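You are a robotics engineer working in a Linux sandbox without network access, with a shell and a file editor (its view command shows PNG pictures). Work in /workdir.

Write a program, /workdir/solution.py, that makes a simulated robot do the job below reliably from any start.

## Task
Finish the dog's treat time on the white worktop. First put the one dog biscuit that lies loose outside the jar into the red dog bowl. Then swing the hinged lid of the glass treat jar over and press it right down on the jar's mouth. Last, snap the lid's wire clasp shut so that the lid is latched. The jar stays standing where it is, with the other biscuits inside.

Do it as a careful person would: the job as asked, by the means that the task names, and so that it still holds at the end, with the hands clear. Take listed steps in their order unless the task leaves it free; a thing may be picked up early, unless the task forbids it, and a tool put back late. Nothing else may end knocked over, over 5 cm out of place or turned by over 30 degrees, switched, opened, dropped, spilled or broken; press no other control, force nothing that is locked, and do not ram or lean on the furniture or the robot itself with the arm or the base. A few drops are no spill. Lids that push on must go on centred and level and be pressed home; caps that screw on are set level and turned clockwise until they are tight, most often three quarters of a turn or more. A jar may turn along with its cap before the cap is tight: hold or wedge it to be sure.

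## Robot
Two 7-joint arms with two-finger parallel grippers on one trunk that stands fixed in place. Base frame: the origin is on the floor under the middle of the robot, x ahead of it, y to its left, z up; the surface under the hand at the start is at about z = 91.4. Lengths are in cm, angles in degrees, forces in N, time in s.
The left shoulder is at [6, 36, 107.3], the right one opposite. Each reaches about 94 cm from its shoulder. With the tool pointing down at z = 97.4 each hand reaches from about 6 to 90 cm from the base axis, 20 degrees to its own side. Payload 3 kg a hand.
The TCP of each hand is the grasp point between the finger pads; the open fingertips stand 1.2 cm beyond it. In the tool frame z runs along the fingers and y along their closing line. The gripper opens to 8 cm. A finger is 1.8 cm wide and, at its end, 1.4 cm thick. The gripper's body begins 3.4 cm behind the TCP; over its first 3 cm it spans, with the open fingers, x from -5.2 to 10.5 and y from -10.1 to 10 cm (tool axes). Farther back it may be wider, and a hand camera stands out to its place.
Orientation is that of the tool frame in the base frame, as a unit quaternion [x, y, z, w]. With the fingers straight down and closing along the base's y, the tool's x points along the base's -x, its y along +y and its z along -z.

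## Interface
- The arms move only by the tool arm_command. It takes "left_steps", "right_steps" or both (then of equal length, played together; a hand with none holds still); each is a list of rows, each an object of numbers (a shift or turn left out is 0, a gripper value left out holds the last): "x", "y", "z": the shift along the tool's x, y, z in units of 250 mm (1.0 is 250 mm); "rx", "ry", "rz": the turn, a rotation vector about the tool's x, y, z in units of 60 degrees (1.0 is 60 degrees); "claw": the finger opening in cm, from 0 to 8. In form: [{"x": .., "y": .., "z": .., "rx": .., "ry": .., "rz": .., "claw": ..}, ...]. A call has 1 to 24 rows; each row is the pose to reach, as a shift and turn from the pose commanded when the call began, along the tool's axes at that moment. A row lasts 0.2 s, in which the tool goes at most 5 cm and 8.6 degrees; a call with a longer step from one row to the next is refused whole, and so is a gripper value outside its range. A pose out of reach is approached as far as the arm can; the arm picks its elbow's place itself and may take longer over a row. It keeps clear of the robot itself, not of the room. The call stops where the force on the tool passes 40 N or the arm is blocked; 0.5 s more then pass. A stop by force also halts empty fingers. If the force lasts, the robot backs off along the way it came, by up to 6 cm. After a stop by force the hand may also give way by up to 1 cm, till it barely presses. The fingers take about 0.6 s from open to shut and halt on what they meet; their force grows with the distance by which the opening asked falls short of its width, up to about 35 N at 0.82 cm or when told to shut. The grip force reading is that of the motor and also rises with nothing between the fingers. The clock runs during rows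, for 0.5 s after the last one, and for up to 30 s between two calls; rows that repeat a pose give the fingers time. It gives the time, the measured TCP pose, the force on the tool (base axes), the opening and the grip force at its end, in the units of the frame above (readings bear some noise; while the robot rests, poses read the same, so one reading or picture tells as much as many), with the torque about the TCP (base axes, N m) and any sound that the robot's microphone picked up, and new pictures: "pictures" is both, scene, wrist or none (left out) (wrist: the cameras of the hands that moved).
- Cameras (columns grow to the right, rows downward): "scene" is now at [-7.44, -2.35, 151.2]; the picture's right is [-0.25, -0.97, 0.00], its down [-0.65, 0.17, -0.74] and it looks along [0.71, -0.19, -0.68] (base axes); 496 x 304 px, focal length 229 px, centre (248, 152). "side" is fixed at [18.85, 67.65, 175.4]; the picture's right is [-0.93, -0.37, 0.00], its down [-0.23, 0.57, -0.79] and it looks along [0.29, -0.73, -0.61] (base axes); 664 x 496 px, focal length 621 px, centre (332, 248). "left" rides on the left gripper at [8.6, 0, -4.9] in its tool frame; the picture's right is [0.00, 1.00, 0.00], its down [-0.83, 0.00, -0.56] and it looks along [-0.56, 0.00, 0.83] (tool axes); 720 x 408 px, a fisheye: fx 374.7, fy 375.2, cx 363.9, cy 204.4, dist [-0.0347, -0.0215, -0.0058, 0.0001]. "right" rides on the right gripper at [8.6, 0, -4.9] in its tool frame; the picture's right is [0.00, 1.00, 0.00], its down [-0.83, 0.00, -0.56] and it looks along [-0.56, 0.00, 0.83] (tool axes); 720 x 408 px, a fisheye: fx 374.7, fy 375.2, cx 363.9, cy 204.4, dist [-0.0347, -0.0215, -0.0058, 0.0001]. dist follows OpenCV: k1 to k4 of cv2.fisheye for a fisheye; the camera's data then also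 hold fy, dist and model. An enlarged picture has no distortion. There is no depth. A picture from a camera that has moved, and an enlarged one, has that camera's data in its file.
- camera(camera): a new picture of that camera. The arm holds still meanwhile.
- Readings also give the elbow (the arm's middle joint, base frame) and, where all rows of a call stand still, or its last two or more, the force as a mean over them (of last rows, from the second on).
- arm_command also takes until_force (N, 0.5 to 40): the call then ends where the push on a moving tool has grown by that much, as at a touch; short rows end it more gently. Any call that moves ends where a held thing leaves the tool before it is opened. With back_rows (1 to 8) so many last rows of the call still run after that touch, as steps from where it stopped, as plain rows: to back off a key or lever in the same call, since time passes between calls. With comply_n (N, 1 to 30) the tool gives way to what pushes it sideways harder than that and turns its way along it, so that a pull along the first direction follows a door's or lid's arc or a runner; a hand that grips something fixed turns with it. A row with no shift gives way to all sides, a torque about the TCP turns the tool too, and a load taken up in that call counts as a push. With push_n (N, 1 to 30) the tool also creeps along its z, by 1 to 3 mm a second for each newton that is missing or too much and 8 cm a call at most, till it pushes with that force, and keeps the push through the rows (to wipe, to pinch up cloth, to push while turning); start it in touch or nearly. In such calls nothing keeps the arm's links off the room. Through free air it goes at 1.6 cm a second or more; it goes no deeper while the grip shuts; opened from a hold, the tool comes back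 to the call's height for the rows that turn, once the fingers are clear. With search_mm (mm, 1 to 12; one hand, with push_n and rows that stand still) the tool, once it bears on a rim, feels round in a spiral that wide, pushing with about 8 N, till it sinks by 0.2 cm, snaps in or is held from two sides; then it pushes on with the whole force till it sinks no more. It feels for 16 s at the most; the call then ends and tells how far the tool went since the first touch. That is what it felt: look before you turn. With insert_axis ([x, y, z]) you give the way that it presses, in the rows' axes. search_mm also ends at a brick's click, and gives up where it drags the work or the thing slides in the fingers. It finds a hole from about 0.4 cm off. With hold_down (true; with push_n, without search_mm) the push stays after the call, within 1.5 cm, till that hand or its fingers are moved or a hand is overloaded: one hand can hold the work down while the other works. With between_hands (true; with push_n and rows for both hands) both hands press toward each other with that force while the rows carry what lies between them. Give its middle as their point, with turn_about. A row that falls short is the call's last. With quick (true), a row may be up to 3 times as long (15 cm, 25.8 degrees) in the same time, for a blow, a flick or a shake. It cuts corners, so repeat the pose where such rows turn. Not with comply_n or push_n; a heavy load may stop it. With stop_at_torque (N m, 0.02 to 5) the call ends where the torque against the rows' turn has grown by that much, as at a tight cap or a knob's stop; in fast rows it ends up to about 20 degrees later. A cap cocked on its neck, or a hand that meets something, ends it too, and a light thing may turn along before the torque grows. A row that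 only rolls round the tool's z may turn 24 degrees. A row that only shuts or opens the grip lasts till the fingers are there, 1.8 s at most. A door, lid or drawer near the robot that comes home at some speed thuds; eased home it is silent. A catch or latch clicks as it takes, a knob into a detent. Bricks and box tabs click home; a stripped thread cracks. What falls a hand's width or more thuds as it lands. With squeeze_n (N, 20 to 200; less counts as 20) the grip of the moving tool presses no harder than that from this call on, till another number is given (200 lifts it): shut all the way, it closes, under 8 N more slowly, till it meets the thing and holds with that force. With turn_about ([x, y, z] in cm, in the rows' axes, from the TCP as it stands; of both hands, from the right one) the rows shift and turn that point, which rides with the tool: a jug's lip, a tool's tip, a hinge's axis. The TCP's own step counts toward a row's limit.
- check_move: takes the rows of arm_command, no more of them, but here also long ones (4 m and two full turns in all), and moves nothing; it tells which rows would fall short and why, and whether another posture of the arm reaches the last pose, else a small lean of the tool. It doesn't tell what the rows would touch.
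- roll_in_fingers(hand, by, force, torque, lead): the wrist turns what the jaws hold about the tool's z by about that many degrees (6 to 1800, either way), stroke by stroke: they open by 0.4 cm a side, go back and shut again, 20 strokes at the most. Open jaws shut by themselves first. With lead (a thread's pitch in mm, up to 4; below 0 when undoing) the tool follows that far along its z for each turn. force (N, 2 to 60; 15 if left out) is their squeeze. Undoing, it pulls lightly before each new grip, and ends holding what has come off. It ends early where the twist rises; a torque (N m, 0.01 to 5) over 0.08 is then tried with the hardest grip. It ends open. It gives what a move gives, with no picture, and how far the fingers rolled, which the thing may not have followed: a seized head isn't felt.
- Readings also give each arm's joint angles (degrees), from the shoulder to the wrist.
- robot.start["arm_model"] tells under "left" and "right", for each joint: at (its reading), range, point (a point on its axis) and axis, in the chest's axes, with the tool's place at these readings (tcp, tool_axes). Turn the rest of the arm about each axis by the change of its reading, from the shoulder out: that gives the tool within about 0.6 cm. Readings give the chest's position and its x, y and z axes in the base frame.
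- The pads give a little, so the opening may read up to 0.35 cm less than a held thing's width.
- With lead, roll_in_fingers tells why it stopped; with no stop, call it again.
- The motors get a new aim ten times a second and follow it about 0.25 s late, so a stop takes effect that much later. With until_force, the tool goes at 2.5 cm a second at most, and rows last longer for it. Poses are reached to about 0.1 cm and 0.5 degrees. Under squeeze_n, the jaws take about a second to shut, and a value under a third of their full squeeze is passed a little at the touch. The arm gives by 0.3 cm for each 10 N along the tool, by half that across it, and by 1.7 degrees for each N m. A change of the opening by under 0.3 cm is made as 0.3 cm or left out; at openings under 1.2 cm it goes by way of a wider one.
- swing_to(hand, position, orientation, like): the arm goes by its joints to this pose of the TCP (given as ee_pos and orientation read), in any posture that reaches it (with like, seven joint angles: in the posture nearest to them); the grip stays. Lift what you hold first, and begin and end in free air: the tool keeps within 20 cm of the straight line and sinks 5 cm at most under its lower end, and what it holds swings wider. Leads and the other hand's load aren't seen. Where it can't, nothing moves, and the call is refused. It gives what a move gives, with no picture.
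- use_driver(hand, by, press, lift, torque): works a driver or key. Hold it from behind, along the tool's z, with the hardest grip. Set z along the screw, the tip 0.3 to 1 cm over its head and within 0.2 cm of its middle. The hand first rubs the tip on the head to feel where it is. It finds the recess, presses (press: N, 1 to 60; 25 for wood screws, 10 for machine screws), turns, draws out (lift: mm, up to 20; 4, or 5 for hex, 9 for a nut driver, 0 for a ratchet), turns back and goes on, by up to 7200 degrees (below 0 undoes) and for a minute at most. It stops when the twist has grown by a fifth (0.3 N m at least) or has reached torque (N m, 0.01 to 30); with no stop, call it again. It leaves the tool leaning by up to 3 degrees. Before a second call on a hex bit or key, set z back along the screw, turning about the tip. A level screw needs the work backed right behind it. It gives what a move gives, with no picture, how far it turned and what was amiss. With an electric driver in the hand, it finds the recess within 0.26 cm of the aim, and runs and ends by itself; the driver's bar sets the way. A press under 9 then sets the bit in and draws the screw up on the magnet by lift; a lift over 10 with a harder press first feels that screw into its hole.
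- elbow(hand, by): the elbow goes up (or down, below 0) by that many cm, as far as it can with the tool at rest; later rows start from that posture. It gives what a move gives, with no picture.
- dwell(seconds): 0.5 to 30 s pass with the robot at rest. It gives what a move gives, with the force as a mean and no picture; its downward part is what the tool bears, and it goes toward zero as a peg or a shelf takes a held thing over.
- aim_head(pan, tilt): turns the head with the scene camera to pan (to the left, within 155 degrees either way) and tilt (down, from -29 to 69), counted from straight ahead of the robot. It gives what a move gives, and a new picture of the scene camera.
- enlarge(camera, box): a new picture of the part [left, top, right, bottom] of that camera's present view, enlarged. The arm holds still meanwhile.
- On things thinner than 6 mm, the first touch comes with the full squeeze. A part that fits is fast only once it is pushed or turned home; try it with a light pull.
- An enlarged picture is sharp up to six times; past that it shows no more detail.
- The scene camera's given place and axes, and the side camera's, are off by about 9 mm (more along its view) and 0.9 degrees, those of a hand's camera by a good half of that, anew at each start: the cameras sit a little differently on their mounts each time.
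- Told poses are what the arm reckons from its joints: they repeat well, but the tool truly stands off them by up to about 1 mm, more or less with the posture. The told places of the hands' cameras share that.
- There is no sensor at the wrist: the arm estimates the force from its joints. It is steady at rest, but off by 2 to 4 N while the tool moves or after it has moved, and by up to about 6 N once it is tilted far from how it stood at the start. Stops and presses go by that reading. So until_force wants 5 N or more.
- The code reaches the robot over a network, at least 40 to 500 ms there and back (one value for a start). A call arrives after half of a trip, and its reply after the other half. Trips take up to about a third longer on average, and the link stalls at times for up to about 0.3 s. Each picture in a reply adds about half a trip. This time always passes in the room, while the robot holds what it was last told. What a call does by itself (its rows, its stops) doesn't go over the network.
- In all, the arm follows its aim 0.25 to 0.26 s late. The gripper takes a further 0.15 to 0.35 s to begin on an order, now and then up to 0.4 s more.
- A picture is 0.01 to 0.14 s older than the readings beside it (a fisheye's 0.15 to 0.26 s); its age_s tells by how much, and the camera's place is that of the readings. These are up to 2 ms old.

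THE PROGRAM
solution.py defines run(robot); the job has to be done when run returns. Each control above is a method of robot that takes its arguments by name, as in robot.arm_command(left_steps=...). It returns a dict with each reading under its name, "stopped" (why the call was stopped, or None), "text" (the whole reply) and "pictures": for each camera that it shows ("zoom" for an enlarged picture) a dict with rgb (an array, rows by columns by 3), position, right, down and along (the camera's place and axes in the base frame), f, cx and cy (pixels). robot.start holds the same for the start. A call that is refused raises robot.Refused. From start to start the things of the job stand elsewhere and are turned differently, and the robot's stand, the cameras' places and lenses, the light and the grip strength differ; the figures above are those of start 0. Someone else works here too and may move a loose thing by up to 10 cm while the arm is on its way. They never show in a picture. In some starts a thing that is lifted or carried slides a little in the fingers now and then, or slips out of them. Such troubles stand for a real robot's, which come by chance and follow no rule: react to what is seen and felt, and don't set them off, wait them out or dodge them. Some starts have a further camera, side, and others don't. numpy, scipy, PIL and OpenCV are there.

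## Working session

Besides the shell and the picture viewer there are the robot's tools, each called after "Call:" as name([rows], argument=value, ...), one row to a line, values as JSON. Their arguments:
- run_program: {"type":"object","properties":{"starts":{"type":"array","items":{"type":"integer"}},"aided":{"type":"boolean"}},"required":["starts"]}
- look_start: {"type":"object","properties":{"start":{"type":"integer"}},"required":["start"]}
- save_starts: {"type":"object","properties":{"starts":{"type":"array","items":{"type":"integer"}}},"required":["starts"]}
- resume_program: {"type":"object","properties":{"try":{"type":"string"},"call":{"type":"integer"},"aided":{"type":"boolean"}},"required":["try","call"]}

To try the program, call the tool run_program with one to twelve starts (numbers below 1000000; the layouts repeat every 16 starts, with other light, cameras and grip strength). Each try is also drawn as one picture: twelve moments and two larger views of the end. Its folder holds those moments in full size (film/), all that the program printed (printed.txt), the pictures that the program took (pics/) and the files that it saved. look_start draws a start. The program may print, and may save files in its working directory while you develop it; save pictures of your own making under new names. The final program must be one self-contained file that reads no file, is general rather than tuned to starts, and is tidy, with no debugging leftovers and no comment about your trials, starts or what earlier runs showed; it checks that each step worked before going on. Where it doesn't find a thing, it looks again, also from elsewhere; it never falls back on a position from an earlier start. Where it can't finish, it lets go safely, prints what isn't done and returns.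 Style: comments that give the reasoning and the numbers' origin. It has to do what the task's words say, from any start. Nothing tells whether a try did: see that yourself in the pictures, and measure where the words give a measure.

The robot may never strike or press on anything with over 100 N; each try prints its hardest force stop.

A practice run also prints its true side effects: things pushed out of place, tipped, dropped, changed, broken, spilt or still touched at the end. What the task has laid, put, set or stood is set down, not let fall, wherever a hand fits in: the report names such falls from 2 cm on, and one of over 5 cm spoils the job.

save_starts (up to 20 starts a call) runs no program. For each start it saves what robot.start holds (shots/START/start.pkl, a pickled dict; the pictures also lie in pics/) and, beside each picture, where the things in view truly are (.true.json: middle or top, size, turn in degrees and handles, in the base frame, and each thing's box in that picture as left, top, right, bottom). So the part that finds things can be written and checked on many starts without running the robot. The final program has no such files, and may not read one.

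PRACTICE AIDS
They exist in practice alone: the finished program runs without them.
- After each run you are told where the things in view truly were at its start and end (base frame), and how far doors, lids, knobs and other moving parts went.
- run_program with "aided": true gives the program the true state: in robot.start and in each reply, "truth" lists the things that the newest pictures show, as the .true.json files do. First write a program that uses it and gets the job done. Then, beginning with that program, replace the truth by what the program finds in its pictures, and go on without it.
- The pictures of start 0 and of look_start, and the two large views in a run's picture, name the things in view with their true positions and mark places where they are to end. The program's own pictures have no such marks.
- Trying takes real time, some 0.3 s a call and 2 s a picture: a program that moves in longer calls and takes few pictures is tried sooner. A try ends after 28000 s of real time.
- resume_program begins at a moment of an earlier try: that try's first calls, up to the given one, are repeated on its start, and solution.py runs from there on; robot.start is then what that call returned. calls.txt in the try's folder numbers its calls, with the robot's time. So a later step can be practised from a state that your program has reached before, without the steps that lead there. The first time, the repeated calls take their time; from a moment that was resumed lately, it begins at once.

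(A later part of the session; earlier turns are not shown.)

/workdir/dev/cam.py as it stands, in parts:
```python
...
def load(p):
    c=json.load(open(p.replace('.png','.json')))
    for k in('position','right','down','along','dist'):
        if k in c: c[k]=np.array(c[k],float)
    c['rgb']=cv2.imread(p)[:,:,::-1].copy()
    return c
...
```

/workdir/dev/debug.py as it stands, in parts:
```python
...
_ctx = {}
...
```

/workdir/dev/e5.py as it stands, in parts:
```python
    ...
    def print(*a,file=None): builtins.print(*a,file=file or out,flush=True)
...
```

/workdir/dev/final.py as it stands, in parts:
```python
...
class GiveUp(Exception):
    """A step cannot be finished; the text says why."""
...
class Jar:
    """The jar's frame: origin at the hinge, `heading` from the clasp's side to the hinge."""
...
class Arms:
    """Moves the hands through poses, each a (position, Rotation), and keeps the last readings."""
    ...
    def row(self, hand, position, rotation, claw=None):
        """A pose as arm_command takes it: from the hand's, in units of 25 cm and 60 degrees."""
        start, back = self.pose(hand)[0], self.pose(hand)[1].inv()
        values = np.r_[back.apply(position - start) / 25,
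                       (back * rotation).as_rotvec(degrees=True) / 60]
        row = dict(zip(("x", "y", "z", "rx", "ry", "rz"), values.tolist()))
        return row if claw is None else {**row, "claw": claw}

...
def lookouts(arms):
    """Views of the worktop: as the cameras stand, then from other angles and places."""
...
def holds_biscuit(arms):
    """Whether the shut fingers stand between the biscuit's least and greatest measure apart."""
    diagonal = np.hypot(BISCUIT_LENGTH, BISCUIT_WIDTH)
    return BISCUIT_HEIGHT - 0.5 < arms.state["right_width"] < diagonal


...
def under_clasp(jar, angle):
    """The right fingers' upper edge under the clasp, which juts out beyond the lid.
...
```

Call:
run_program(starts=[209,211,215,217,222,223,208,210])

```text
start 209: the program ran to its end; ended at 116 s after 67 calls; force stops 0; side effects: none; picture: runs/015_start209/film.png
truly, at the start (base frame, cm): spare dog biscuit middle [42.7, -4.2, 92.0], turned 167.0 degrees; dog food bowl middle [34.1, -39.8, 94.1], turned 47.0 degrees; treat jar lid middle [74.8, 10.5, 119.1], turned to 150.0 degrees (shut 0.0, open 150.0); jar clasp middle [77.4, 13.0, 126.3], turned to 75.0 degrees (shut 0.0, open 75.0); velvet hanger middle [70.0, 47.1, 125.0], turned 180.0 degrees
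truly, at the end (base frame, cm): spare dog biscuit middle [34.7, -39.8, 93.0], turned 168.0 degrees; dog food bowl middle [34.1, -39.8, 94.1], turned 47.0 degrees; treat jar lid middle [68.4, 4.3, 113.1], turned to -0.0 degrees (shut 0.0, open 150.0); jar clasp middle [65.6, 1.6, 108.0], turned to 0.0 degrees (shut 0.0, open 75.0); dotted dog lead middle [63.1, -12.2, 93.0], its own corners [[59.3, -4.4, 91.5], [63.4, -16.8, 91.5], [63.4, -16.8, 94.5], [59.3, -4.4, 94.5]], 19% lying open; lead loop clamp middle [63.7, -16.8, 93.1], turned 63.0 degrees; dog biscuit middle [66.8, 4.3, 101.7], turned -44.0 degrees; snap hook middle [60.8, -0.6, 93.1], turned -122.0 degrees; dog biscuit middle [66.1, 5.8, 99.6], turned 76.0 degrees; dog biscuit middle [69.1, 1.9, 96.8], turned -31.0 degrees; dog biscuit middle [66.8, 4.3, 95.7], turned 69.0 degrees; dog biscuit middle [67.3, 6.1, 97.9], turned 159.0 degrees; dog biscuit middle [69.8, 6.5, 100.5], turned -50.0 degrees; dog biscuit middle [71.8, 3.0, 98.2], turned -117.0 degrees; dog biscuit middle [66.4, 8.8, 99.0], turned -127.0 degrees; dog biscuit middle [70.1, 1.6, 94.6], turned -35.0 degrees
truly, parts that move: treat jar lid turns from 0 (shut) to 150 (open) degrees: 150 at the start, -0 to 150 on the way, -0 at the end; jar clasp turns from 0 (shut) to 75 (open) degrees: 75 at the start, 0 to 75 on the way, 0 at the end; left drawer slides from 0 (shut) to 420 (open) mm: 0 at the start, 0 to 0 on the way, 0 at the end; right drawer slides from 0 (shut) to 420 (open) mm: 0 at the start, 0 to 0 on the way, 0 at the end; left sunglasses arm turns from 0 (shut) to 87 (open) degrees: -0 at the start, -0 to -0 on the way, -0 at the end; right sunglasses arm turns from 0 (shut) to 87 (open) degrees: -0 at the start, -0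 to -0 on the way, -0 at the end; crate bolt slides from 0 (shut) to 43 (open) mm: 0 at the start, 0 to 0 on the way, 0 at the end
Done: the biscuit is in the bowl, the lid is down and the clasp has clicked.

start 211: the program ran to its end; ended at 131 s after 67 calls; force stops 0; side effects: none; picture: runs/015_start211/film.png
truly, at the start (base frame, cm): spare dog biscuit middle [31.5, 7.9, 92.0], turned 12.0 degrees; dog food bowl middle [40.5, -17.4, 94.1], turned 161.0 degrees; treat jar lid middle [79.8, 20.5, 119.1], turned to 150.0 degrees (shut 0.0, open 150.0); jar clasp middle [82.4, 23.0, 126.3], turned to 75.0 degrees (shut 0.0, open 75.0)
truly, at the end (base frame, cm): spare dog biscuit middle [40.7, -17.3, 93.0], turned 12.0 degrees; dog food bowl middle [40.5, -17.4, 94.1], turned 161.0 degrees; treat jar lid middle [73.4, 14.3, 113.1], turned to -0.0 degrees (shut 0.0, open 150.0); jar clasp middle [70.5, 11.6, 108.0], turned to 0.0 degrees (shut 0.0, open 75.0); dotted dog lead middle [68.1, -2.2, 93.0], its own corners [[64.3, 5.6, 91.5], [68.4, -6.8, 91.5], [68.4, -6.8, 94.5], [64.3, 5.6, 94.5]], 19% lying open; lead loop clamp middle [68.7, -6.8, 93.1], turned 63.0 degrees; dog biscuit middle [71.8, 14.4, 101.7], turned -45.0 degrees; snap hook middle [65.9, 9.4, 93.1], turned -122.0 degrees; dog biscuit middle [71.1, 15.8, 99.6], turned 76.0 degrees; dog biscuit middle [74.1, 11.9, 96.7], turned -32.0 degrees; dog biscuit middle [71.8, 14.3, 95.7], turned 69.0 degrees; dog biscuit middle [72.3, 16.1, 97.9], turned 159.0 degrees; dog biscuit middle [74.8, 16.5, 100.5], turned -51.0 degrees; dog biscuit middle [76.8, 13.0, 98.2], turned -117.0 degrees; dog biscuit middle [71.4, 18.8, 99.0], turned -127.0 degrees; dog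 biscuit middle [75.1, 11.6, 94.6], turned -35.0 degrees
truly, parts that move: treat jar lid turns from 0 (shut) to 150 (open) degrees: 150 at the start, -0 to 150 on the way, -0 at the end; jar clasp turns from 0 (shut) to 75 (open) degrees: 75 at the start, -0 to 75 on the way, 0 at the end; left drawer slides from 0 (shut) to 420 (open) mm: 0 at the start, 0 to 0 on the way, 0 at the end; crate bolt slides from 0 (shut) to 43 (open) mm: 0 at the start, 0 to 0 on the way, 0 at the end; right drawer slides from 0 (shut) to 420 (open) mm: 0 at the start, 0 to 0 on the way, 0 at the end; left sunglasses arm turns from 0 (shut) to 87 (open) degrees: -0 at the start, -0 to -0 on the way, -0 at the end
Done: the biscuit is in the bowl, the lid is down and the clasp has clicked.

start 215: the program ran to its end; ended at 140 s after 66 calls; force stops 0; side effects: none; picture: runs/015_start215/film.png
truly, at the start (base frame, cm): spare dog biscuit middle [51.6, -0.5, 92.0], turned 13.0 degrees; dog food bowl middle [44.4, -29.0, 94.1], turned -53.0 degrees; treat jar lid middle [79.8, 15.5, 119.1], turned to 150.0 degrees (shut 0.0, open 150.0); jar clasp middle [82.4, 18.0, 126.3], turned to 75.0 degrees (shut 0.0, open 75.0)
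truly, at the end (base frame, cm): spare dog biscuit middle [44.2, -29.3, 93.0], turned 14.0 degrees; dog food bowl middle [44.4, -29.0, 94.1], turned -53.0 degrees; treat jar lid middle [73.4, 9.3, 113.1], turned to -0.0 degrees (shut 0.0, open 150.0); jar clasp middle [70.5, 6.6, 108.0], turned to 0.0 degrees (shut 0.0, open 75.0); dotted dog lead middle [68.1, -7.2, 93.0], its own corners [[64.3, 0.6, 91.5], [68.4, -11.8, 91.5], [68.4, -11.8, 94.5], [64.3, 0.6, 94.5]], 19% lying open; lead loop clamp middle [68.7, -11.8, 93.1], turned 63.0 degrees; dog biscuit middle [71.8, 9.3, 101.7], turned -45.0 degrees; snap hook middle [65.8, 4.4, 93.1], turned -122.0 degrees; dog biscuit middle [71.1, 10.8, 99.6], turned 76.0 degrees; dog biscuit middle [74.1, 6.9, 96.7], turned -32.0 degrees; dog biscuit middle [71.8, 9.3, 95.7], turned 69.0 degrees; dog biscuit middle [72.3, 11.1, 97.9], turned 159.0 degrees; dog biscuit middle [74.8, 11.5, 100.5], turned -51.0 degrees; dog biscuit middle [76.8, 8.0, 98.2], turned -117.0 degrees; dog biscuit middle [71.4, 13.8, 99.0], turned -127.0 degrees; dog biscuit middle [75.1, 6.6, 94.6], turned -35.0 degrees
truly, parts that move: treat jar lid turns from 0 (shut) to 150 (open) degrees: 150 at the start, -0 to 150 on the way, -0 at the end; jar clasp turns from 0 (shut) to 75 (open) degrees: 75 at the start, 0 to 75 on the way, 0 at the end; left drawer slides from 0 (shut) to 420 (open) mm: 0 at the start, 0 to 0 on the way, 0 at the end; left sunglasses arm turns from 0 (shut) to 87 (open) degrees: -0 at the start, -0 to -0 on the way, -0 at the end; right drawer slides from 0 (shut) to 420 (open) mm: 0 at the start, 0 to 0 on the way, 0 at the end; crate bolt slides from 0 (shut) to 43 (open) mm: 0 at the start, 0 to 0 on the way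, 0 at the end; right sunglasses arm turns from 0 (shut) to 87 (open) degrees: -0 at the start, -0 to -0 on the way, -0 at the end
Done: the biscuit is in the bowl, the lid is down and the clasp has clicked.

start 217: the program ran to its end; ended at 121 s after 66 calls; force stops 0; side effects: none; picture: runs/015_start217/film.png
truly, at the start (base frame, cm): spare dog biscuit middle [51.0, 6.7, 92.0], turned -44.0 degrees; dog food bowl middle [43.0, -11.1, 94.1], turned 107.0 degrees; treat jar lid middle [74.8, 20.5, 119.1], turned to 150.0 degrees (shut 0.0, open 150.0); jar clasp middle [77.4, 23.0, 126.3], turned to 75.0 degrees (shut 0.0, open 75.0)
truly, at the end (base frame, cm): spare dog biscuit middle [41.9, -12.1, 93.0], turned -44.0 degrees; dog food bowl middle [43.0, -11.1, 94.1], turned 107.0 degrees; treat jar lid middle [68.4, 14.3, 113.1], turned to -0.0 degrees (shut 0.0, open 150.0); jar clasp middle [65.6, 11.6, 108.0], turned to 0.0 degrees (shut 0.0, open 75.0); dotted dog lead middle [63.1, -2.2, 93.0], its own corners [[59.3, 5.6, 91.5], [63.4, -6.8, 91.5], [63.4, -6.8, 94.5], [59.3, 5.6, 94.5]], 19% lying open; lead loop clamp middle [63.7, -6.8, 93.1], turned 63.0 degrees; dog biscuit middle [66.8, 14.4, 101.7], turned -44.0 degrees; snap hook middle [60.9, 9.4, 93.1], turned -122.0 degrees; dog biscuit middle [66.2, 15.9, 99.6], turned 76.0 degrees; dog biscuit middle [69.2, 12.0, 96.8], turned -32.0 degrees; dog biscuit middle [66.8, 14.4, 95.7], turned 69.0 degrees; dog biscuit middle [67.3, 16.1, 97.9], turned 159.0 degrees; dog biscuit middle [69.8, 16.5, 100.5], turned -50.0 degrees; dog biscuit middle [71.8, 13.0, 98.2], turned -117.0 degrees; dog biscuit middle [66.4, 18.8, 99.0], turned -127.0 degrees; dog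 biscuit middle [70.1, 11.6, 94.6], turned -35.0 degrees
truly, parts that move: treat jar lid turns from 0 (shut) to 150 (open) degrees: 150 at the start, -0 to 150 on the way, -0 at the end; jar clasp turns from 0 (shut) to 75 (open) degrees: 75 at the start, -0 to 75 on the way, 0 at the end; left drawer slides from 0 (shut) to 420 (open) mm: 0 at the start, 0 to 0 on the way, 0 at the end; crate bolt slides from 0 (shut) to 43 (open) mm: 0 at the start, 0 to 0 on the way, 0 at the end
Done: the biscuit is in the bowl, the lid is down and the clasp has clicked.

start 222: the program ran to its end; ended at 136 s after 67 calls; force stops 0; side effects: none; picture: runs/015_start222/film.png
truly, at the start (base frame, cm): spare dog biscuit middle [42.9, 6.5, 92.0], turned 39.0 degrees; dog food bowl middle [38.9, -16.3, 94.1], turned 13.0 degrees; treat jar lid middle [74.8, 20.5, 119.1], turned to 150.0 degrees (shut 0.0, open 150.0); jar clasp middle [77.4, 23.0, 126.3], turned to 75.0 degrees (shut 0.0, open 75.0)
truly, at the end (base frame, cm): spare dog biscuit middle [38.4, -15.6, 93.0], turned 40.0 degrees; dog food bowl middle [38.9, -16.3, 94.1], turned 13.0 degrees; treat jar lid middle [68.4, 14.3, 113.1], turned to -0.0 degrees (shut 0.0, open 150.0); jar clasp middle [65.6, 11.6, 108.0], turned to 0.0 degrees (shut 0.0, open 75.0); dotted dog lead middle [63.1, -2.2, 93.0], its own corners [[59.3, 5.6, 91.5], [63.4, -6.8, 91.5], [63.4, -6.8, 94.5], [59.3, 5.6, 94.5]], 19% lying open; lead loop clamp middle [63.7, -6.8, 93.1], turned 63.0 degrees; dog biscuit middle [66.8, 14.4, 101.7], turned -45.0 degrees; snap hook middle [60.8, 9.5, 93.1], turned -122.0 degrees; dog biscuit middle [66.1, 15.9, 99.6], turned 76.0 degrees; dog biscuit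 middle [69.2, 12.0, 96.7], turned -32.0 degrees; dog biscuit middle [66.8, 14.4, 95.7], turned 69.0 degrees; dog biscuit middle [67.3, 16.1, 97.9], turned 159.0 degrees; dog biscuit middle [69.8, 16.5, 100.5], turned -51.0 degrees; dog biscuit middle [71.8, 13.0, 98.2], turned -117.0 degrees; dog biscuit middle [66.4, 18.8, 99.0], turned -127.0 degrees; dog biscuit middle [70.1, 11.6, 94.6], turned -35.0 degrees
truly, parts that move: treat jar lid turns from 0 (shut) to 150 (open) degrees: 150 at the start, -0 to 150 on the way, -0 at the end; jar clasp turns from 0 (shut) to 75 (open) degrees: 75 at the start, 0 to 75 on the way, 0 at the end; left drawer slides from 0 (shut) to 420 (open) mm: 0 at the start, 0 to 0 on the way, 0 at the end; crate bolt slides from 0 (shut) to 43 (open) mm: 0 at the start, 0 to 0 on the way, 0 at the end; right drawer slides from 0 (shut) to 420 (open) mm: 0 at the start, 0 to 0 on the way, 0 at the end
Done: the biscuit is in the bowl, the lid is down and the clasp has clicked.

start 223: the program ran to its end; ended at 120 s after 65 calls; force stops 0; side effects: none; picture: runs/015_start223/film.png
truly, at the start (base frame, cm): spare dog biscuit middle [34.8, 3.2, 92.0], turned -15.0 degrees; dog food bowl middle [35.8, -31.6, 94.1], turned -17.0 degrees; treat jar lid middle [74.8, 15.5, 119.1], turned to 150.0 degrees (shut 0.0, open 150.0); jar clasp middle [77.4, 18.0, 126.3], turned to 75.0 degrees (shut 0.0, open 75.0)
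truly, at the end (base frame, cm): spare dog biscuit middle [35.3, -31.7, 93.0], turned -15.0 degrees; dog food bowl middle [35.8, -31.6, 94.1], turned -17.0 degrees; treat jar lid middle [68.4, 9.3, 113.1], turned to -0.0 degrees (shut 0.0, open 150.0); jar clasp middle [65.5, 6.6, 108.0], turned to 0.0 degrees (shut 0.0, open 75.0); dotted dog lead middle [63.1, -7.2, 93.0], its own corners [[59.3, 0.6, 91.5], [63.4, -11.8, 91.5], [63.4, -11.8, 94.5], [59.3, 0.6, 94.5]], 19% lying open; dog biscuit middle [66.7, 9.4, 101.7], turned -44.0 degrees; lead loop clamp middle [63.7, -11.8, 93.1], turned 63.0 degrees; snap hook middle [60.8, 4.5, 93.1], turned -122.0 degrees; dog biscuit middle [66.1, 10.9, 99.6], turned 76.0 degrees; dog biscuit middle [69.1, 7.0, 96.8], turned -31.0 degrees; dog biscuit middle [66.8, 9.4, 95.7], turned 69.0 degrees; dog biscuit middle [67.3, 11.1, 97.9], turned 159.0 degrees; dog biscuit middle [69.7, 11.5, 100.5], turned -50.0 degrees; dog biscuit middle [71.8, 8.0, 98.2], turned -117.0 degrees; dog biscuit middle [66.4, 13.8, 99.0], turned -127.0 degrees; dog biscuit middle [70.1, 6.6, 94.6], turned -35.0 degrees
truly, parts that move: treat jar lid turns from 0 (shut) to 150 (open) degrees: 150 at the start, -0 to 150 on the way, -0 at the end; jar clasp turns from 0 (shut) to 75 (open) degrees: 75 at the start, 0 to 75 on the way, 0 at the end; left drawer slides from 0 (shut) to 420 (open) mm: 0 at the start, 0 to 0 on the way, 0 at the end; right drawer slides from 0 (shut) to 420 (open) mm: 0 at the start, 0 to 0 on the way, 0 at the end; left sunglasses arm turns from 0 (shut) to 87 (open) degrees: -0 at the start, -0 to -0 on the way, -0 at the end; crate bolt slides from 0 (shut) to 43 (open) mm: 0 at the start, 0 to 0 on the way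, 0 at the end; right sunglasses arm turns from 0 (shut) to 87 (open) degrees: -0 at the start, -0 to -0 on the way, -0 at the end
Done: the biscuit is in the bowl, the lid is down and the clasp has clicked.

start 208: the program ran to its end; ended at 124 s after 70 calls; force stops 0; side effects: none; picture: runs/015_start208/film.png
truly, at the start (base frame, cm): spare dog biscuit middle [33.9, 3.7, 92.0], turned 159.0 degrees; dog food bowl middle [36.1, -27.5, 94.1], turned 161.0 degrees; treat jar lid middle [74.8, 15.5, 119.1], turned to 150.0 degrees (shut 0.0, open 150.0); jar clasp middle [77.4, 18.0, 126.3], turned to 75.0 degrees (shut 0.0, open 75.0)
truly, at the end (base frame, cm): spare dog biscuit middle [36.5, -27.2, 93.0], turned 160.0 degrees; dog food bowl middle [36.1, -27.5, 94.1], turned 161.0 degrees; treat jar lid middle [68.4, 9.3, 113.1], turned to -0.0 degrees (shut 0.0, open 150.0); jar clasp middle [65.6, 6.6, 108.0], turned to 0.0 degrees (shut 0.0, open 75.0); dotted dog lead middle [63.1, -7.2, 93.0], its own corners [[59.3, 0.6, 91.5], [63.4, -11.8, 91.5], [63.4, -11.8, 94.5], [59.3, 0.6, 94.5]], 19% lying open; lead loop clamp middle [63.7, -11.8, 93.1], turned 63.0 degrees; dog biscuit middle [66.8, 9.4, 101.7], turned -45.0 degrees; snap hook middle [60.8, 4.4, 93.1], turned -122.0 degrees; dog biscuit middle [66.1, 10.9, 99.6], turned 76.0 degrees; dog biscuit middle [69.2, 6.9, 96.8], turned -32.0 degrees; dog biscuit middle [66.8, 9.3, 95.7], turned 69.0 degrees; dog biscuit middle [67.3, 11.1, 97.9], turned 159.0 degrees; dog biscuit middle [69.8, 11.5, 100.5], turned -50.0 degrees; dog biscuit middle [71.8, 8.0, 98.2], turned -117.0 degrees; dog biscuit middle [66.4, 13.8, 99.0], turned -127.0 degrees; dog biscuit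 middle [70.1, 6.6, 94.6], turned -35.0 degrees
truly, parts that move: treat jar lid turns from 0 (shut) to 150 (open) degrees: 150 at the start, -0 to 150 on the way, -0 at the end; jar clasp turns from 0 (shut) to 75 (open) degrees: 75 at the start, -0 to 75 on the way, 0 at the end; left drawer slides from 0 (shut) to 420 (open) mm: 0 at the start, 0 to 0 on the way, 0 at the end; crate bolt slides from 0 (shut) to 43 (open) mm: 0 at the start, 0 to 0 on the way, 0 at the end; right drawer slides from 0 (shut) to 420 (open) mm: 0 at the start, 0 to 0 on the way, 0 at the end; left sunglasses arm turns from 0 (shut) to 87 (open) degrees: -0 at the start, -0 to -0 on the way, -0 at the end; right sunglasses arm turns from 0 (shut) to 87 (open) degrees: -0 at the start, -0 to -0 on the way, -0 at the end
Done: the biscuit is in the bowl, the lid is down and the clasp has clicked.

start 210: the program ran to its end; ended at 121 s after 66 calls; force stops 0; side effects: none; picture: runs/015_start210/film.png
truly, at the start (base frame, cm): spare dog biscuit middle [41.4, -4.3, 92.0], turned -129.0 degrees; dog food bowl middle [38.7, -32.6, 94.1], turned -114.0 degrees; treat jar lid middle [74.8, 10.5, 119.1], turned to 150.0 degrees (shut 0.0, open 150.0); jar clasp middle [77.4, 13.0, 126.3], turned to 75.0 degrees (shut 0.0, open 75.0); velvet hanger middle [70.0, 47.1, 125.0], turned 180.0 degrees
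truly, at the end (base frame, cm): spare dog biscuit middle [38.1, -32.6, 93.0], turned -131.0 degrees; dog food bowl middle [38.7, -32.6, 94.1], turned -114.0 degrees; treat jar lid middle [68.4, 4.3, 113.1], turned to -0.0 degrees (shut 0.0, open 150.0); jar clasp middle [65.5, 1.5, 108.0], turned to 0.0 degrees (shut 0.0, open 75.0); dotted dog lead middle [63.1, -12.2, 93.0], its own corners [[59.3, -4.4, 91.5], [63.4, -16.8, 91.5], [63.4, -16.8, 94.5], [59.3, -4.4, 94.5]], 19% lying open; dog biscuit middle [66.8, 4.3, 101.7], turned -44.0 degrees; lead loop clamp middle [63.7, -16.8, 93.1], turned 63.0 degrees; snap hook middle [60.8, -0.5, 93.1], turned -122.0 degrees; dog biscuit middle [66.1, 5.8, 99.6], turned 76.0 degrees; dog biscuit middle [69.1, 1.9, 96.8], turned -32.0 degrees; dog biscuit middle [66.8, 4.3, 95.7], turned 69.0 degrees; dog biscuit middle [67.3, 6.1, 97.9], turned 159.0 degrees; dog biscuit middle [69.7, 6.4, 100.5], turned -50.0 degrees; dog biscuit middle [71.8, 3.0, 98.2], turned -117.0 degrees; dog biscuit middle [66.4, 8.8, 99.0], turned -127.0 degrees; dog biscuit middle [70.1, 1.6, 94.6], turned -35.0 degrees
truly, parts that move: treat jar lid turns from 0 (shut) to 150 (open) degrees: 150 at the start, -0 to 150 on the way, -0 at the end; jar clasp turns from 0 (shut) to 75 (open) degrees: 75 at the start, 0 to 75 on the way, 0 at the end; left drawer slides from 0 (shut) to 420 (open) mm: 0 at the start, 0 to 0 on the way, 0 at the end; crate bolt slides from 0 (shut) to 43 (open) mm: 0 at the start, 0 to 0 on the way, 0 at the end; left sunglasses arm turns from 0 (shut) to 87 (open) degrees: -0 at the start, -0 to -0 on the way, -0 at the end; right drawer slides from 0 (shut) to 420 (open) mm: 0 at the start, 0 to 0 on the way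, 0 at the end; right sunglasses arm turns from 0 (shut) to 87 (open) degrees: -0 at the start, -0 to -0 on the way, -0 at the end
Done: the biscuit is in the bowl, the lid is down and the clasp has clicked.
```

```bash
cd /workdir && python3 dev/summ.py runs/015_*
```

```text
015_start208 picks ['True'] grip ['h-20/0, 6.1'] jar [(0.01, 0.01, 44.5)] sc [0.95, 0.94, 0.98, 0.94, 0.95, 0.82] miss 0.03 press ['[1.93, 0.47, 0.04]', '[-0.9, 26.2, -3.7]'] steps 9 peak 17.6 ['True'] ['80.4'] []
015_start209 picks ['True'] grip ['h-12/0, 6.1'] jar [(0.01, -0.05, 44.1)] sc [0.96, 0.97, 0.98, 0.97, 0.94, 0.91] miss 0.04 press ['[1.85, 0.53, 0.07]', '[0.2, 25.6, -2.8]'] steps 9 peak 16.1 ['True'] [] []
015_start210 picks ['True'] grip ['h50/0, 6.1'] jar [(0.0, 0.01, 44.5)] sc [0.96, 0.97, 0.98, 0.97, 0.88, 0.81] miss 0.02 press ['[1.93, 0.54, 0.06]', '[0.7, 26.3, 0.4]'] steps 8 peak 8.9 ['True'] [] []
015_start211 picks ['True'] grip ['h12/0, 6.1'] jar [(0.16, -0.02, 44.2)] sc [0.94, 0.88, 0.98, 0.88, 0.86, 0.88] miss 0.04 press ['[1.98, 0.44, 0.1]', '[1.3, 26.1, -1.6]'] steps 9 peak 10.0 ['True'] [] []
015_start215 picks ['True'] grip ['h14/0, 6.1'] jar [(0.11, 0.01, 45.1)] sc [0.95, 0.97, 0.98, 0.96, 0.83, 0.83, 0.43] miss 0.03 press ['[2.05, 0.46, 0.02]', '[0.9, 27.1, -2.2]'] steps 8 peak 11.5 ['True'] [] []
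015_start217 picks ['True'] grip ['h46/0, 7.1'] jar [(-0.21, -0.11, 44.5)] sc [0.95, 0.97, 0.98, 0.96, 0.87, 0.78] miss 0.02 press ['[1.88, 0.62, 0.04]', '[2.7, 25.5, -2.1]'] steps 8 peak 13.3 ['True'] [] []
015_start222 picks ['True'] grip ['h39/0, 6.1'] jar [(-0.02, 0.11, 44.8)] sc [0.94, 0.96, 0.98, 0.95, 0.95, 0.79] miss 0.0 press ['[1.97, 0.54, 0.02]', '[-1.0, 25.8, -0.6]'] steps 9 peak 17.0 ['True'] [] []
015_start223 picks ['True'] grip ['h-15/0, 6.1'] jar [(-0.03, -0.03, 44.3)] sc [0.94, 0.97, 0.98, 0.97, 0.84, 0.85] miss 0.03 press ['[1.89, 0.55, 0.02]', '[-0.9, 25.3, -3.2]'] steps 7 peak 10.8 ['True'] [] []
```

View /workdir/runs/015_start217/film.png

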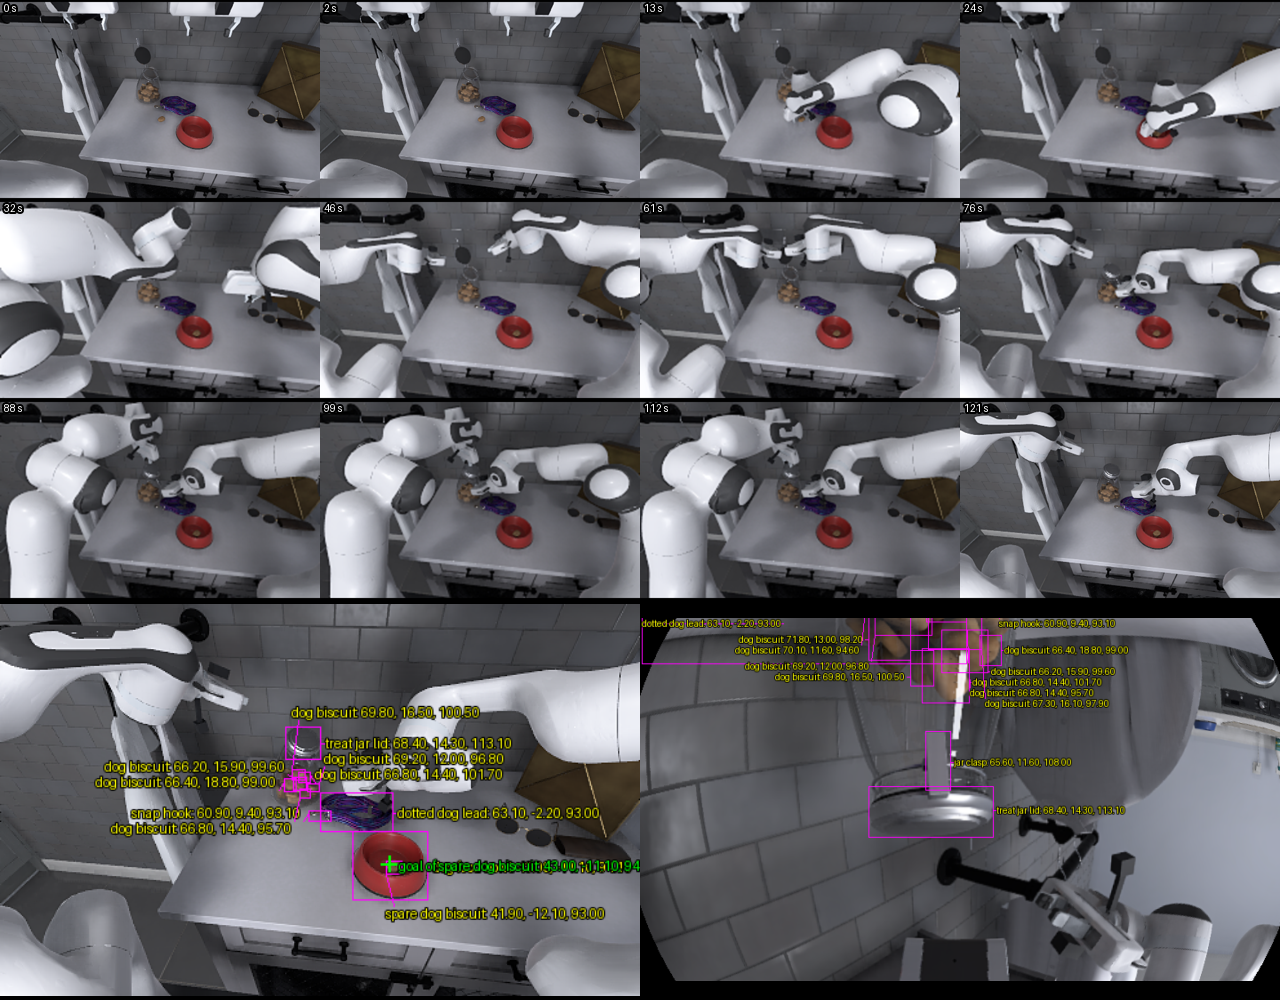

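```bash
cd /workdir && sed -n '/measure_jar/,/press_lid/p' runs/015_start208/log.txt | cut -c1-220; echo; sed -n '/measure_jar/,/press_lid/p' runs/015_start210/log.txt | cut -c1-220; grep -n -i thud runs/015_start208/calls.txt | cut -c1-600; cat runs/015_start217/log.txt | sed -n 1,32p | cut -c1-200
```

```text
measure_jar  Jar([72.21, 13.02, 114.9],44.5,151.0)
    55.0 r 7 l [-8.64, 3.94, 8.99] [-0.9, 3.4, -6.8] 0.0 r [3.08, 11.49, -0.05] [1.8, -0.6, 0.1] 0.0  
    59.3 l 7 l [-8.65, 3.98, 1.88] [-0.5, 2.9, -6.6] 0.0 r [3.04, 11.46, -0.01] [1.9, -0.8, 0.3] 0.0  
    61.8 l 9 l [-3.38, 7.9, 2.01] [-1.4, 3.9, -6.4] 0.0 r [3.05, 11.47, -0.01] [1.6, -1.3, 0.6] 0.0  
    64.6 l+r 11 l [2.25, 8.43, 1.97] [-1.1, 3.5, -5.9] 0.0 r [9.87, 7.81, -0.11] [1.2, 0.4, 0.2] 0.0  
    65.8 l 3 l [0.04, 8.92, 9.0] [-0.5, 3.1, -7.2] 0.0 r [9.87, 7.88, -0.07] [1.0, 0.2, -0.4] 0.0  
    71.2 r 24 l [0.03, 8.96, 9.04] [-0.2, 3.4, -6.6] 0.0 r [13.23, -5.06, -0.12] [1.6, -0.9, -0.1] 0.0  
    76.8 r 24 l [0.04, 8.96, 9.04] [-0.3, 3.7, -5.8] 0.0 r [11.6, -9.01, -0.1] [1.3, -0.5, 0.7] 0.0  
    80.4 r 15 l [0.04, 8.96, 9.03] [-1.0, 3.4, -6.4] 0.0 r [10.54, -10.14, -0.11] [1.3, -0.8, 0.8] 0.0 thud 
    81.8 r 4 l [0.04, 8.96, 9.05] [-1.8, 3.3, -4.9] 0.0 r [19.02, -5.11, -0.06] [0.4, -0.4, 0.8] 0.0  
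swing_lid  None
    83.2 r 4 l [0.07, 8.97, 9.05] [-1.9, 3.5, -4.5] 0.0 r [12.73, 5.25, -4.18] [0.8, -0.1, 0.1] 0.0  
lid_is_up  False
    85.1 r 4 l [0.07, 8.98, 9.07] [-1.7, 3.3, -4.6] 0.0 r [18.91, -5.02, 0.1] [1.4, -0.9, 0.9] 0.0  
    88.3 l 9 l [1.85, 2.47, 0.07] [-1.7, -0.3, -1.3] 3.0 r [18.9, -5.02, 0.05] [0.5, -0.2, 0.5] 0.0  
    92.0 l 24 l [1.94, 0.55, 0.04] [-1.4, 2.5, -1.9] 3.0 r [18.9, -5.03, 0.04] [0.4, 0.0, 0.8] 0.0  stopped in row 16 (left hand): the force on the tool changed by as much as was asked; the 
    94.7 l 10 l [1.93, 0.47, 0.04] [-0.9, 26.2, -3.7] 3.01 r [18.96, -4.98, 0.02] [0.4, 0.2, 1.1] 0.0   [57.6, 23.4, -48.3, 84.3, 25.7, 70.4, -38.8]
press_lid  None

measure_jar  Jar([72.21, 8.03, 114.9],44.5,151.0)
    54.0 r 7 l [-8.73, 3.89, 8.79] [-0.5, -3.4, 0.6] 0.0 r [2.92, 11.53, 0.01] [-2.0, -2.0, 0.7] 0.0  
    57.3 l 7 l [-8.53, 3.96, 1.98] [-2.8, -1.9, 1.0] 0.0 r [2.94, 11.49, -0.03] [-2.9, -3.5, 0.9] 0.0  
    59.8 l 9 l [-3.41, 8.01, 2.1] [-1.7, -2.3, 0.9] 0.0 r [2.94, 11.48, -0.04] [-3.0, -1.2, 0.0] 0.0  
    62.6 l+r 11 l [2.24, 8.38, 1.98] [-1.4, -3.4, -0.6] 0.0 r [9.86, 7.94, -0.04] [-1.3, -0.1, 2.3] 0.0  
    63.9 l 3 l [-0.0, 9.02, 9.03] [-1.1, -3.1, 0.3] 0.0 r [9.91, 7.84, -0.11] [-2.8, -0.7, -0.6] 0.0  
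    69.3 r 24 l [0.03, 9.06, 8.99] [0.1, -1.5, -1.2] 0.0 r [13.32, -5.04, -0.01] [0.5, -1.0, 1.3] 0.0  
    74.8 r 24 l [0.03, 9.05, 8.98] [-0.2, -2.7, -0.4] 0.0 r [11.57, -8.96, -0.1] [-1.5, -0.3, 3.1] 0.0  
    78.4 r 15 l [0.03, 9.05, 8.99] [-0.5, -1.7, -0.2] 0.0 r [10.51, -10.23, -0.15] [-1.5, -0.6, 0.8] 0.0  
    79.9 r 4 l [-0.0, 9.04, 8.97] [-0.3, -0.6, -0.6] 0.0 r [19.05, -5.03, 0.03] [-1.5, -1.5, 0.9] 0.0  
swing_lid  None
    81.3 r 4 l [0.03, 9.06, 8.99] [-0.1, -1.8, -0.6] 0.0 r [12.61, 5.25, -4.24] [-1.0, 0.1, 1.0] 0.0  
lid_is_up  False
    83.1 r 4 l [0.0, 9.03, 8.96] [-0.5, -2.7, -1.5] 0.0 r [18.97, -5.06, 0.04] [-2.9, 1.0, -0.0] 0.0  
    86.3 l 9 l [1.79, 2.43, 0.12] [1.1, -2.0, -0.1] 3.0 r [19.03, -5.03, 0.05] [-0.5, 0.7, 1.1] 0.0  
    90.2 l 24 l [1.88, 0.62, 0.08] [1.8, 0.2, -1.0] 3.0 r [19.03, -5.03, 0.04] [-0.7, 0.6, 1.1] 0.0  stopped in row 16 (left hand): the force on the tool changed by as much as was asked; the 
    92.8 l 10 l [1.93, 0.54, 0.06] [0.7, 26.3, 0.4] 2.97 r [19.08, -4.99, 0.1] [-0.7, 0.6, 1.1] 0.0   [-28.4, 54.4, 88.6, 76.2, -55.3, 84.4, 4.0]
press_lid  None
    1.2 l 3 l [30.0, 26.0, 144.3] [-1.0, -0.4, -1.0] 7.99  
match_gasket left (0.95, Jar([72.48, 17.71, 114.19],45.0,151.0))
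find_jar left Jar([72.48, 17.71, 114.9],45.0,151.0)
find_biscuit scene ([52.45, 6.51], -54.59, False)
find_bowl scene [44.01, -11.1]
    4.8 r 10 r [35.0, -20.0, 113.5] [0.5, -0.3, 2.3] 7.99  
choose_grip  (h35/0, 7.1)
    7.4 r 10 r [52.6, 6.5, 107.3] [0.6, -0.4, 1.4] 7.1  
find_biscuit right ([51.35, 6.92], -44.54, False)
find_bowl right None
choose_grip  (h45/0, 7.1)
    9.0 r 3 r [51.4, 6.9, 99.5] [-1.0, -0.3, 1.1] 7.1  
find_biscuit right ([51.85, 7.28], -43.72, False)
choose_grip  (h46/0, 7.1)
    10.1 r 1 r [51.8, 7.2, 97.4] [0.0, 0.6, 0.3] 7.1  
    12.5 r 9 r [51.9, 7.4, 93.0] [0.4, 0.5, -0.4] 7.1  
    14.2 r 1 r [51.9, 7.4, 93.0] [0.5, 0.5, -0.5] 3.79  
pick_biscuit  True
    16.1 r 6 r [51.9, 7.3, 101.4] [1.2, -0.7, -2.1] 3.74  
    18.5 r 9 r [44.0, -11.0, 101.4] [0.2, -0.8, 1.5] 3.74  
find_bowl right [42.72, -11.24]
    19.6 r 1 r [42.7, -11.2, 100.1] [0.5, -1.3, 1.9] 3.74  
    22.6 r 12 r [42.7, -11.3, 94.1] [1.3, -0.3, 1.1] 3.74  
lower_onto  True
    23.7 r 1 r [42.7, -11.3, 94.1] [1.4, -0.5, 1.3] 5.74  
    26.1 r 9 r [42.8, -11.3, 107.4] [1.4, 0.4, 0.9] 5.74  
find_biscuit scene ([44.21, -12.51], -49.64, True)
    28.4 r 7 r [35.0, -25.0, 121.4] [1.3, 0.3, 0.9] 0.0  
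    30.0 l 5 l [34.9, 25.0, 128.4] [0.3, -0.7, -1.3] 0.0  
    32.5 l 9 l [59.4, 11.0, 127.3] [-1.8, 2.4, -0.2] 0.0  
match_gasket left (0.97, Jar([72.71, 18.1, 114.84],45.0,151.0))
trace_gasket left Sight(72)
```

```bash
cd /workdir && cut -c1-160 runs/015_start208/calls.txt | sed -n 28,50p; ls runs/015_start208 runs/015_start208/film; ls dev; python3 - <<'E'
import json,glob
for f in glob.glob('shots/0/pics/*scene*.true.json'):
    for t in json.load(open(f))['things']:
        if 'lid' in t['name'] or 'clasp' in t['name']: print(t)
E
```

```text
28 35.2 s camera
29 38.4 s arm_command
30 38.6 s camera
31 42.5 s arm_command
32 45.7 s arm_command
33 45.8 s camera
34 49.1 s arm_command
35 49.3 s camera
36 51.8 s arm_command
37 51.9 s camera
38 55.0 s arm_command
39 59.3 s arm_command
40 61.8 s arm_command
41 64.6 s arm_command
42 65.8 s arm_command
43 71.2 s arm_command
44 76.8 s arm_command
45 80.4 s arm_command
46 81.8 s arm_command
47 83.2 s arm_command
48 83.4 s camera
49 85.1 s arm_command
50 88.3 s arm_command
runs/015_start208:
calls.txt
film
film.png
log.txt
pics
printed.txt
solution.py

runs/015_start208/film:
00_0s.png
01_2s.png
02_14s.png
03_26s.png
04_35s.png
05_49s.png
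06_62s.png
07_77s.png
08_88s.png
09_100s.png
10_112s.png
11_124s.png
cam.py
debug.py
e1.py
e2.py
e3.py
e4.py
e5.py
e6.py
final.py
inject1.py
lib.py
m1.py
mont.py
motion.py
rect.py
summ.py
t1.py
t2.py
t3.py
t4.py
t5.py
t6.py
t7.py
vis_jar.py
vis_tab.py
{'name': 'treat jar lid', 'centre': [74.8, 15.5, 119.1], 'handles': [[76.9, 17.5, 123.2]], 'moves': 'turns', 'axis': [-0.69, 0.72, 0.0], 'pivot': [72.2, 13.0, 114.9], 'now': 150.0, 'shut_open': [0.0, 150.0], 'box': [115, 54, 148, 89]}
{'name': 'jar clasp', 'centre': [77.4, 18.0, 126.3], 'handles': [[77.9, 18.5, 127.5]], 'moves': 'turns', 'axis': [-0.69, 0.72, 0.0], 'pivot': [76.8, 17.5, 124.1], 'now': 75.0, 'shut_open': [0.0, 75.0], 'box': [112, 42, 122, 56]}
```

```bash
cd /workdir && cat > dev/probe1.py <<'E'


def run(robot):
    arms = Arms(robot)
    jar = Jar([72.21, 13.02, 114.9], 44.5)
    for angle in np.r_[9, 5, 1, -3, np.arange(-5, -15.1, -0.5)]:
        r = robot.arm_command(right_steps=[arms.row("right", *under_clasp(jar, angle))], pictures="wrist")
        arms.state = r
        T = {t['name']: t for t in r.get('truth', [])} if isinstance(r.get('truth'), list) else r.get('truth')
        print(angle, T.get('treat jar lid', {}).get('now'), T.get('jar clasp', {}).get('now'), T.get('jar clasp', {}).get('centre'), r.get('heard'))
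E
cat dev/final.py dev/probe1.py > solution.py
```

```text
(no output)
```

Call:
resume_program(try="015_start208", call=43, aided=true)

```text
start 208: the program ran to its end; ended at 93 s after 25 calls; force stops 0; side effects: none; picture: runs/016_start208/film.png
truly, at the start (base frame, cm): spare dog biscuit middle [33.9, 3.7, 92.0], turned 159.0 degrees; dog food bowl middle [36.1, -27.5, 94.1], turned 161.0 degrees; treat jar lid middle [74.8, 15.5, 119.1], turned to 150.0 degrees (shut 0.0, open 150.0); jar clasp middle [77.4, 18.0, 126.3], turned to 75.0 degrees (shut 0.0, open 75.0)
truly, at the end (base frame, cm): spare dog biscuit middle [36.5, -27.2, 93.0], turned 160.0 degrees; dog food bowl middle [36.1, -27.5, 94.1], turned 161.0 degrees; treat jar lid middle [68.4, 9.3, 113.1], turned to -0.0 degrees (shut 0.0, open 150.0); jar clasp middle [63.6, 4.6, 108.7], turned to 75.0 degrees (shut 0.0, open 75.0); dog biscuit middle [66.7, 9.4, 101.8], turned -44.0 degrees; dog biscuit middle [66.1, 10.8, 99.7], turned 76.0 degrees; dog biscuit middle [69.7, 11.4, 100.6], turned -50.0 degrees; dog biscuit middle [69.1, 7.0, 96.8], turned -30.0 degrees; dog biscuit middle [67.3, 11.1, 97.9], turned 160.0 degrees; dog biscuit middle [71.8, 8.0, 98.2], turned -118.0 degrees; dog biscuit middle [66.8, 9.3, 95.7], turned 68.0 degrees; dog biscuit middle [66.5, 13.7, 99.1], turned -128.0 degrees; dog biscuit middle [71.4, 10.3, 97.7], turned -76.0 degrees; dog biscuit middle [69.6, 10.8, 96.2], turned -76.0 degrees; dog biscuit middle [70.1, 6.6, 94.6], turned -35.0 degrees; dog biscuit middle [70.7, 13.1, 99.1], turned 160.0 degrees
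truly, parts that move: treat jar lid turns from 0 (shut) to 150 (open) degrees: 150 at the start, 0 to 150 on the way, -0 at the end; jar clasp turns from 0 (shut) to 75 (open) degrees: 75 at the start, 75 to 75 on the way, 75 at the end; left drawer slides from 0 (shut) to 420 (open) mm: 0 at the start, 0 to 0 on the way, 0 at the end; crate bolt slides from 0 (shut) to 43 (open) mm: 0 at the start, 0 to 0 on the way, 0 at the end; right drawer slides from 0 (shut) to 420 (open) mm: 0 at the start, 0 to 0 on the way, 0 at the end; left sunglasses arm turns from 0 (shut) to 87 (open) degrees: -0 at the start, -0 to -0 on the way, -0 at the end; right sunglasses arm turns from 0 (shut) to 87 (open) degrees: -0 at the start, -0 to -0 on the way, -0 at the end
9.0 15.4 75.0 [62.7, 3.8, 112.1] None
5.0 12.2 75.0 [62.8, 3.9, 111.4] None
1.0 8.1 75.0 [63.0, 4.1, 110.5] None
-3.0 5.8 75.0 [63.2, 4.2, 109.9] None
-5.0 4.1 75.0 [63.3, 4.3, 109.6] None
-5.5 3.3 75.0 [63.3, 4.4, 109.4] None
-6.0 3.1 75.0 [63.3, 4.4, 109.3] None
-6.5 2.6 75.0 [63.4, 4.4, 109.2] None
-7.0 2.7 75.0 [63.4, 4.4, 109.3] None
-7.5 1.7 75.0 [63.4, 4.5, 109.1] None
-8.0 1.3 75.0 [63.5, 4.5, 109.0] None
-8.5 1.4 75.0 [63.5, 4.5, 109.0] None
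-9.0 0.9 75.0 [63.5, 4.6, 108.9] None
-9.5 0.7 75.0 [63.5, 4.6, 108.8] None
-10.0 0.0 75.0 [63.6, 4.6, 108.7] None
-10.5 -0.0 75.0 [63.6, 4.6, 108.7] None
-11.0 -0.0 75.0 [63.6, 4.6, 108.7] None
-11.5 -0.0 75.0 [63.6, 4.6, 108.7] None
-12.0 -0.0 75.0 [63.6, 4.6, 108.7] None
-12.5 -0.0 75.0 [63.6, 4.6, 108.7] None
-13.0 -0.0 75.0 [63.6, 4.6, 108.7] None
-13.5 -0.0 75.0 [63.6, 4.6, 108.7] None
-14.0 -0.0 75.0 [63.6, 4.6, 108.7] None
-14.5 -0.0 75.0 [63.6, 4.6, 108.7] None
-15.0 -0.0 75.0 [63.6, 4.6, 108.7] None
```

```bash
cd /workdir && cat > dev/inject2.py <<'E'


# DEV: walk all lookouts once per search target, blind the first looks, fail the first jar measurement
_walked = {}
_search = search
def search(arms, finder, name):
    key = (name, holds_biscuit(arms), bool(_ctx.get('jar')))
    if key in _walked: return _search(arms, finder, name)
    _walked[key] = 1
    found = [finder(v) for v in lookouts(arms)]
    print(key, ['-' if f is None else '+' for f in found])
    found = [f for f in found if f is not None]
    if not found: raise GiveUp(name)
    return found[-1]
_n = {'jar': 0, 'bowl': 0, 'measure': 0}
_fj, _mj, _ct, _fb = find_jar, measure_jar, carry_to, find_bowl
def find_jar(view):
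    _n['jar'] += 1
    return None if _n['jar'] == 1 else _fj(view)
def carry_to(arms, place):
    _n['bowl'] += 1
    _n['blind'] = _n['bowl'] == 1
    return _ct(arms, place)
def find_bowl(view):
    if _n.pop('blind', False): return None
    return _fb(view)
def measure_jar(arms, jar):
    _n['measure'] += 1
    r = _mj(arms, jar)
    return None if _n['measure'] == 1 else r
_sc = snap_clasp
def snap_clasp(arms, jar, lever):
    class Deaf:
        def __getattr__(self, k): return 0 if k == 'clicks' else getattr(arms, k)
    return _sc(Deaf(), jar, lever)
E
cat dev/final.py dev/debug.py dev/inject2.py > solution.py
```

```text
(no output)
```

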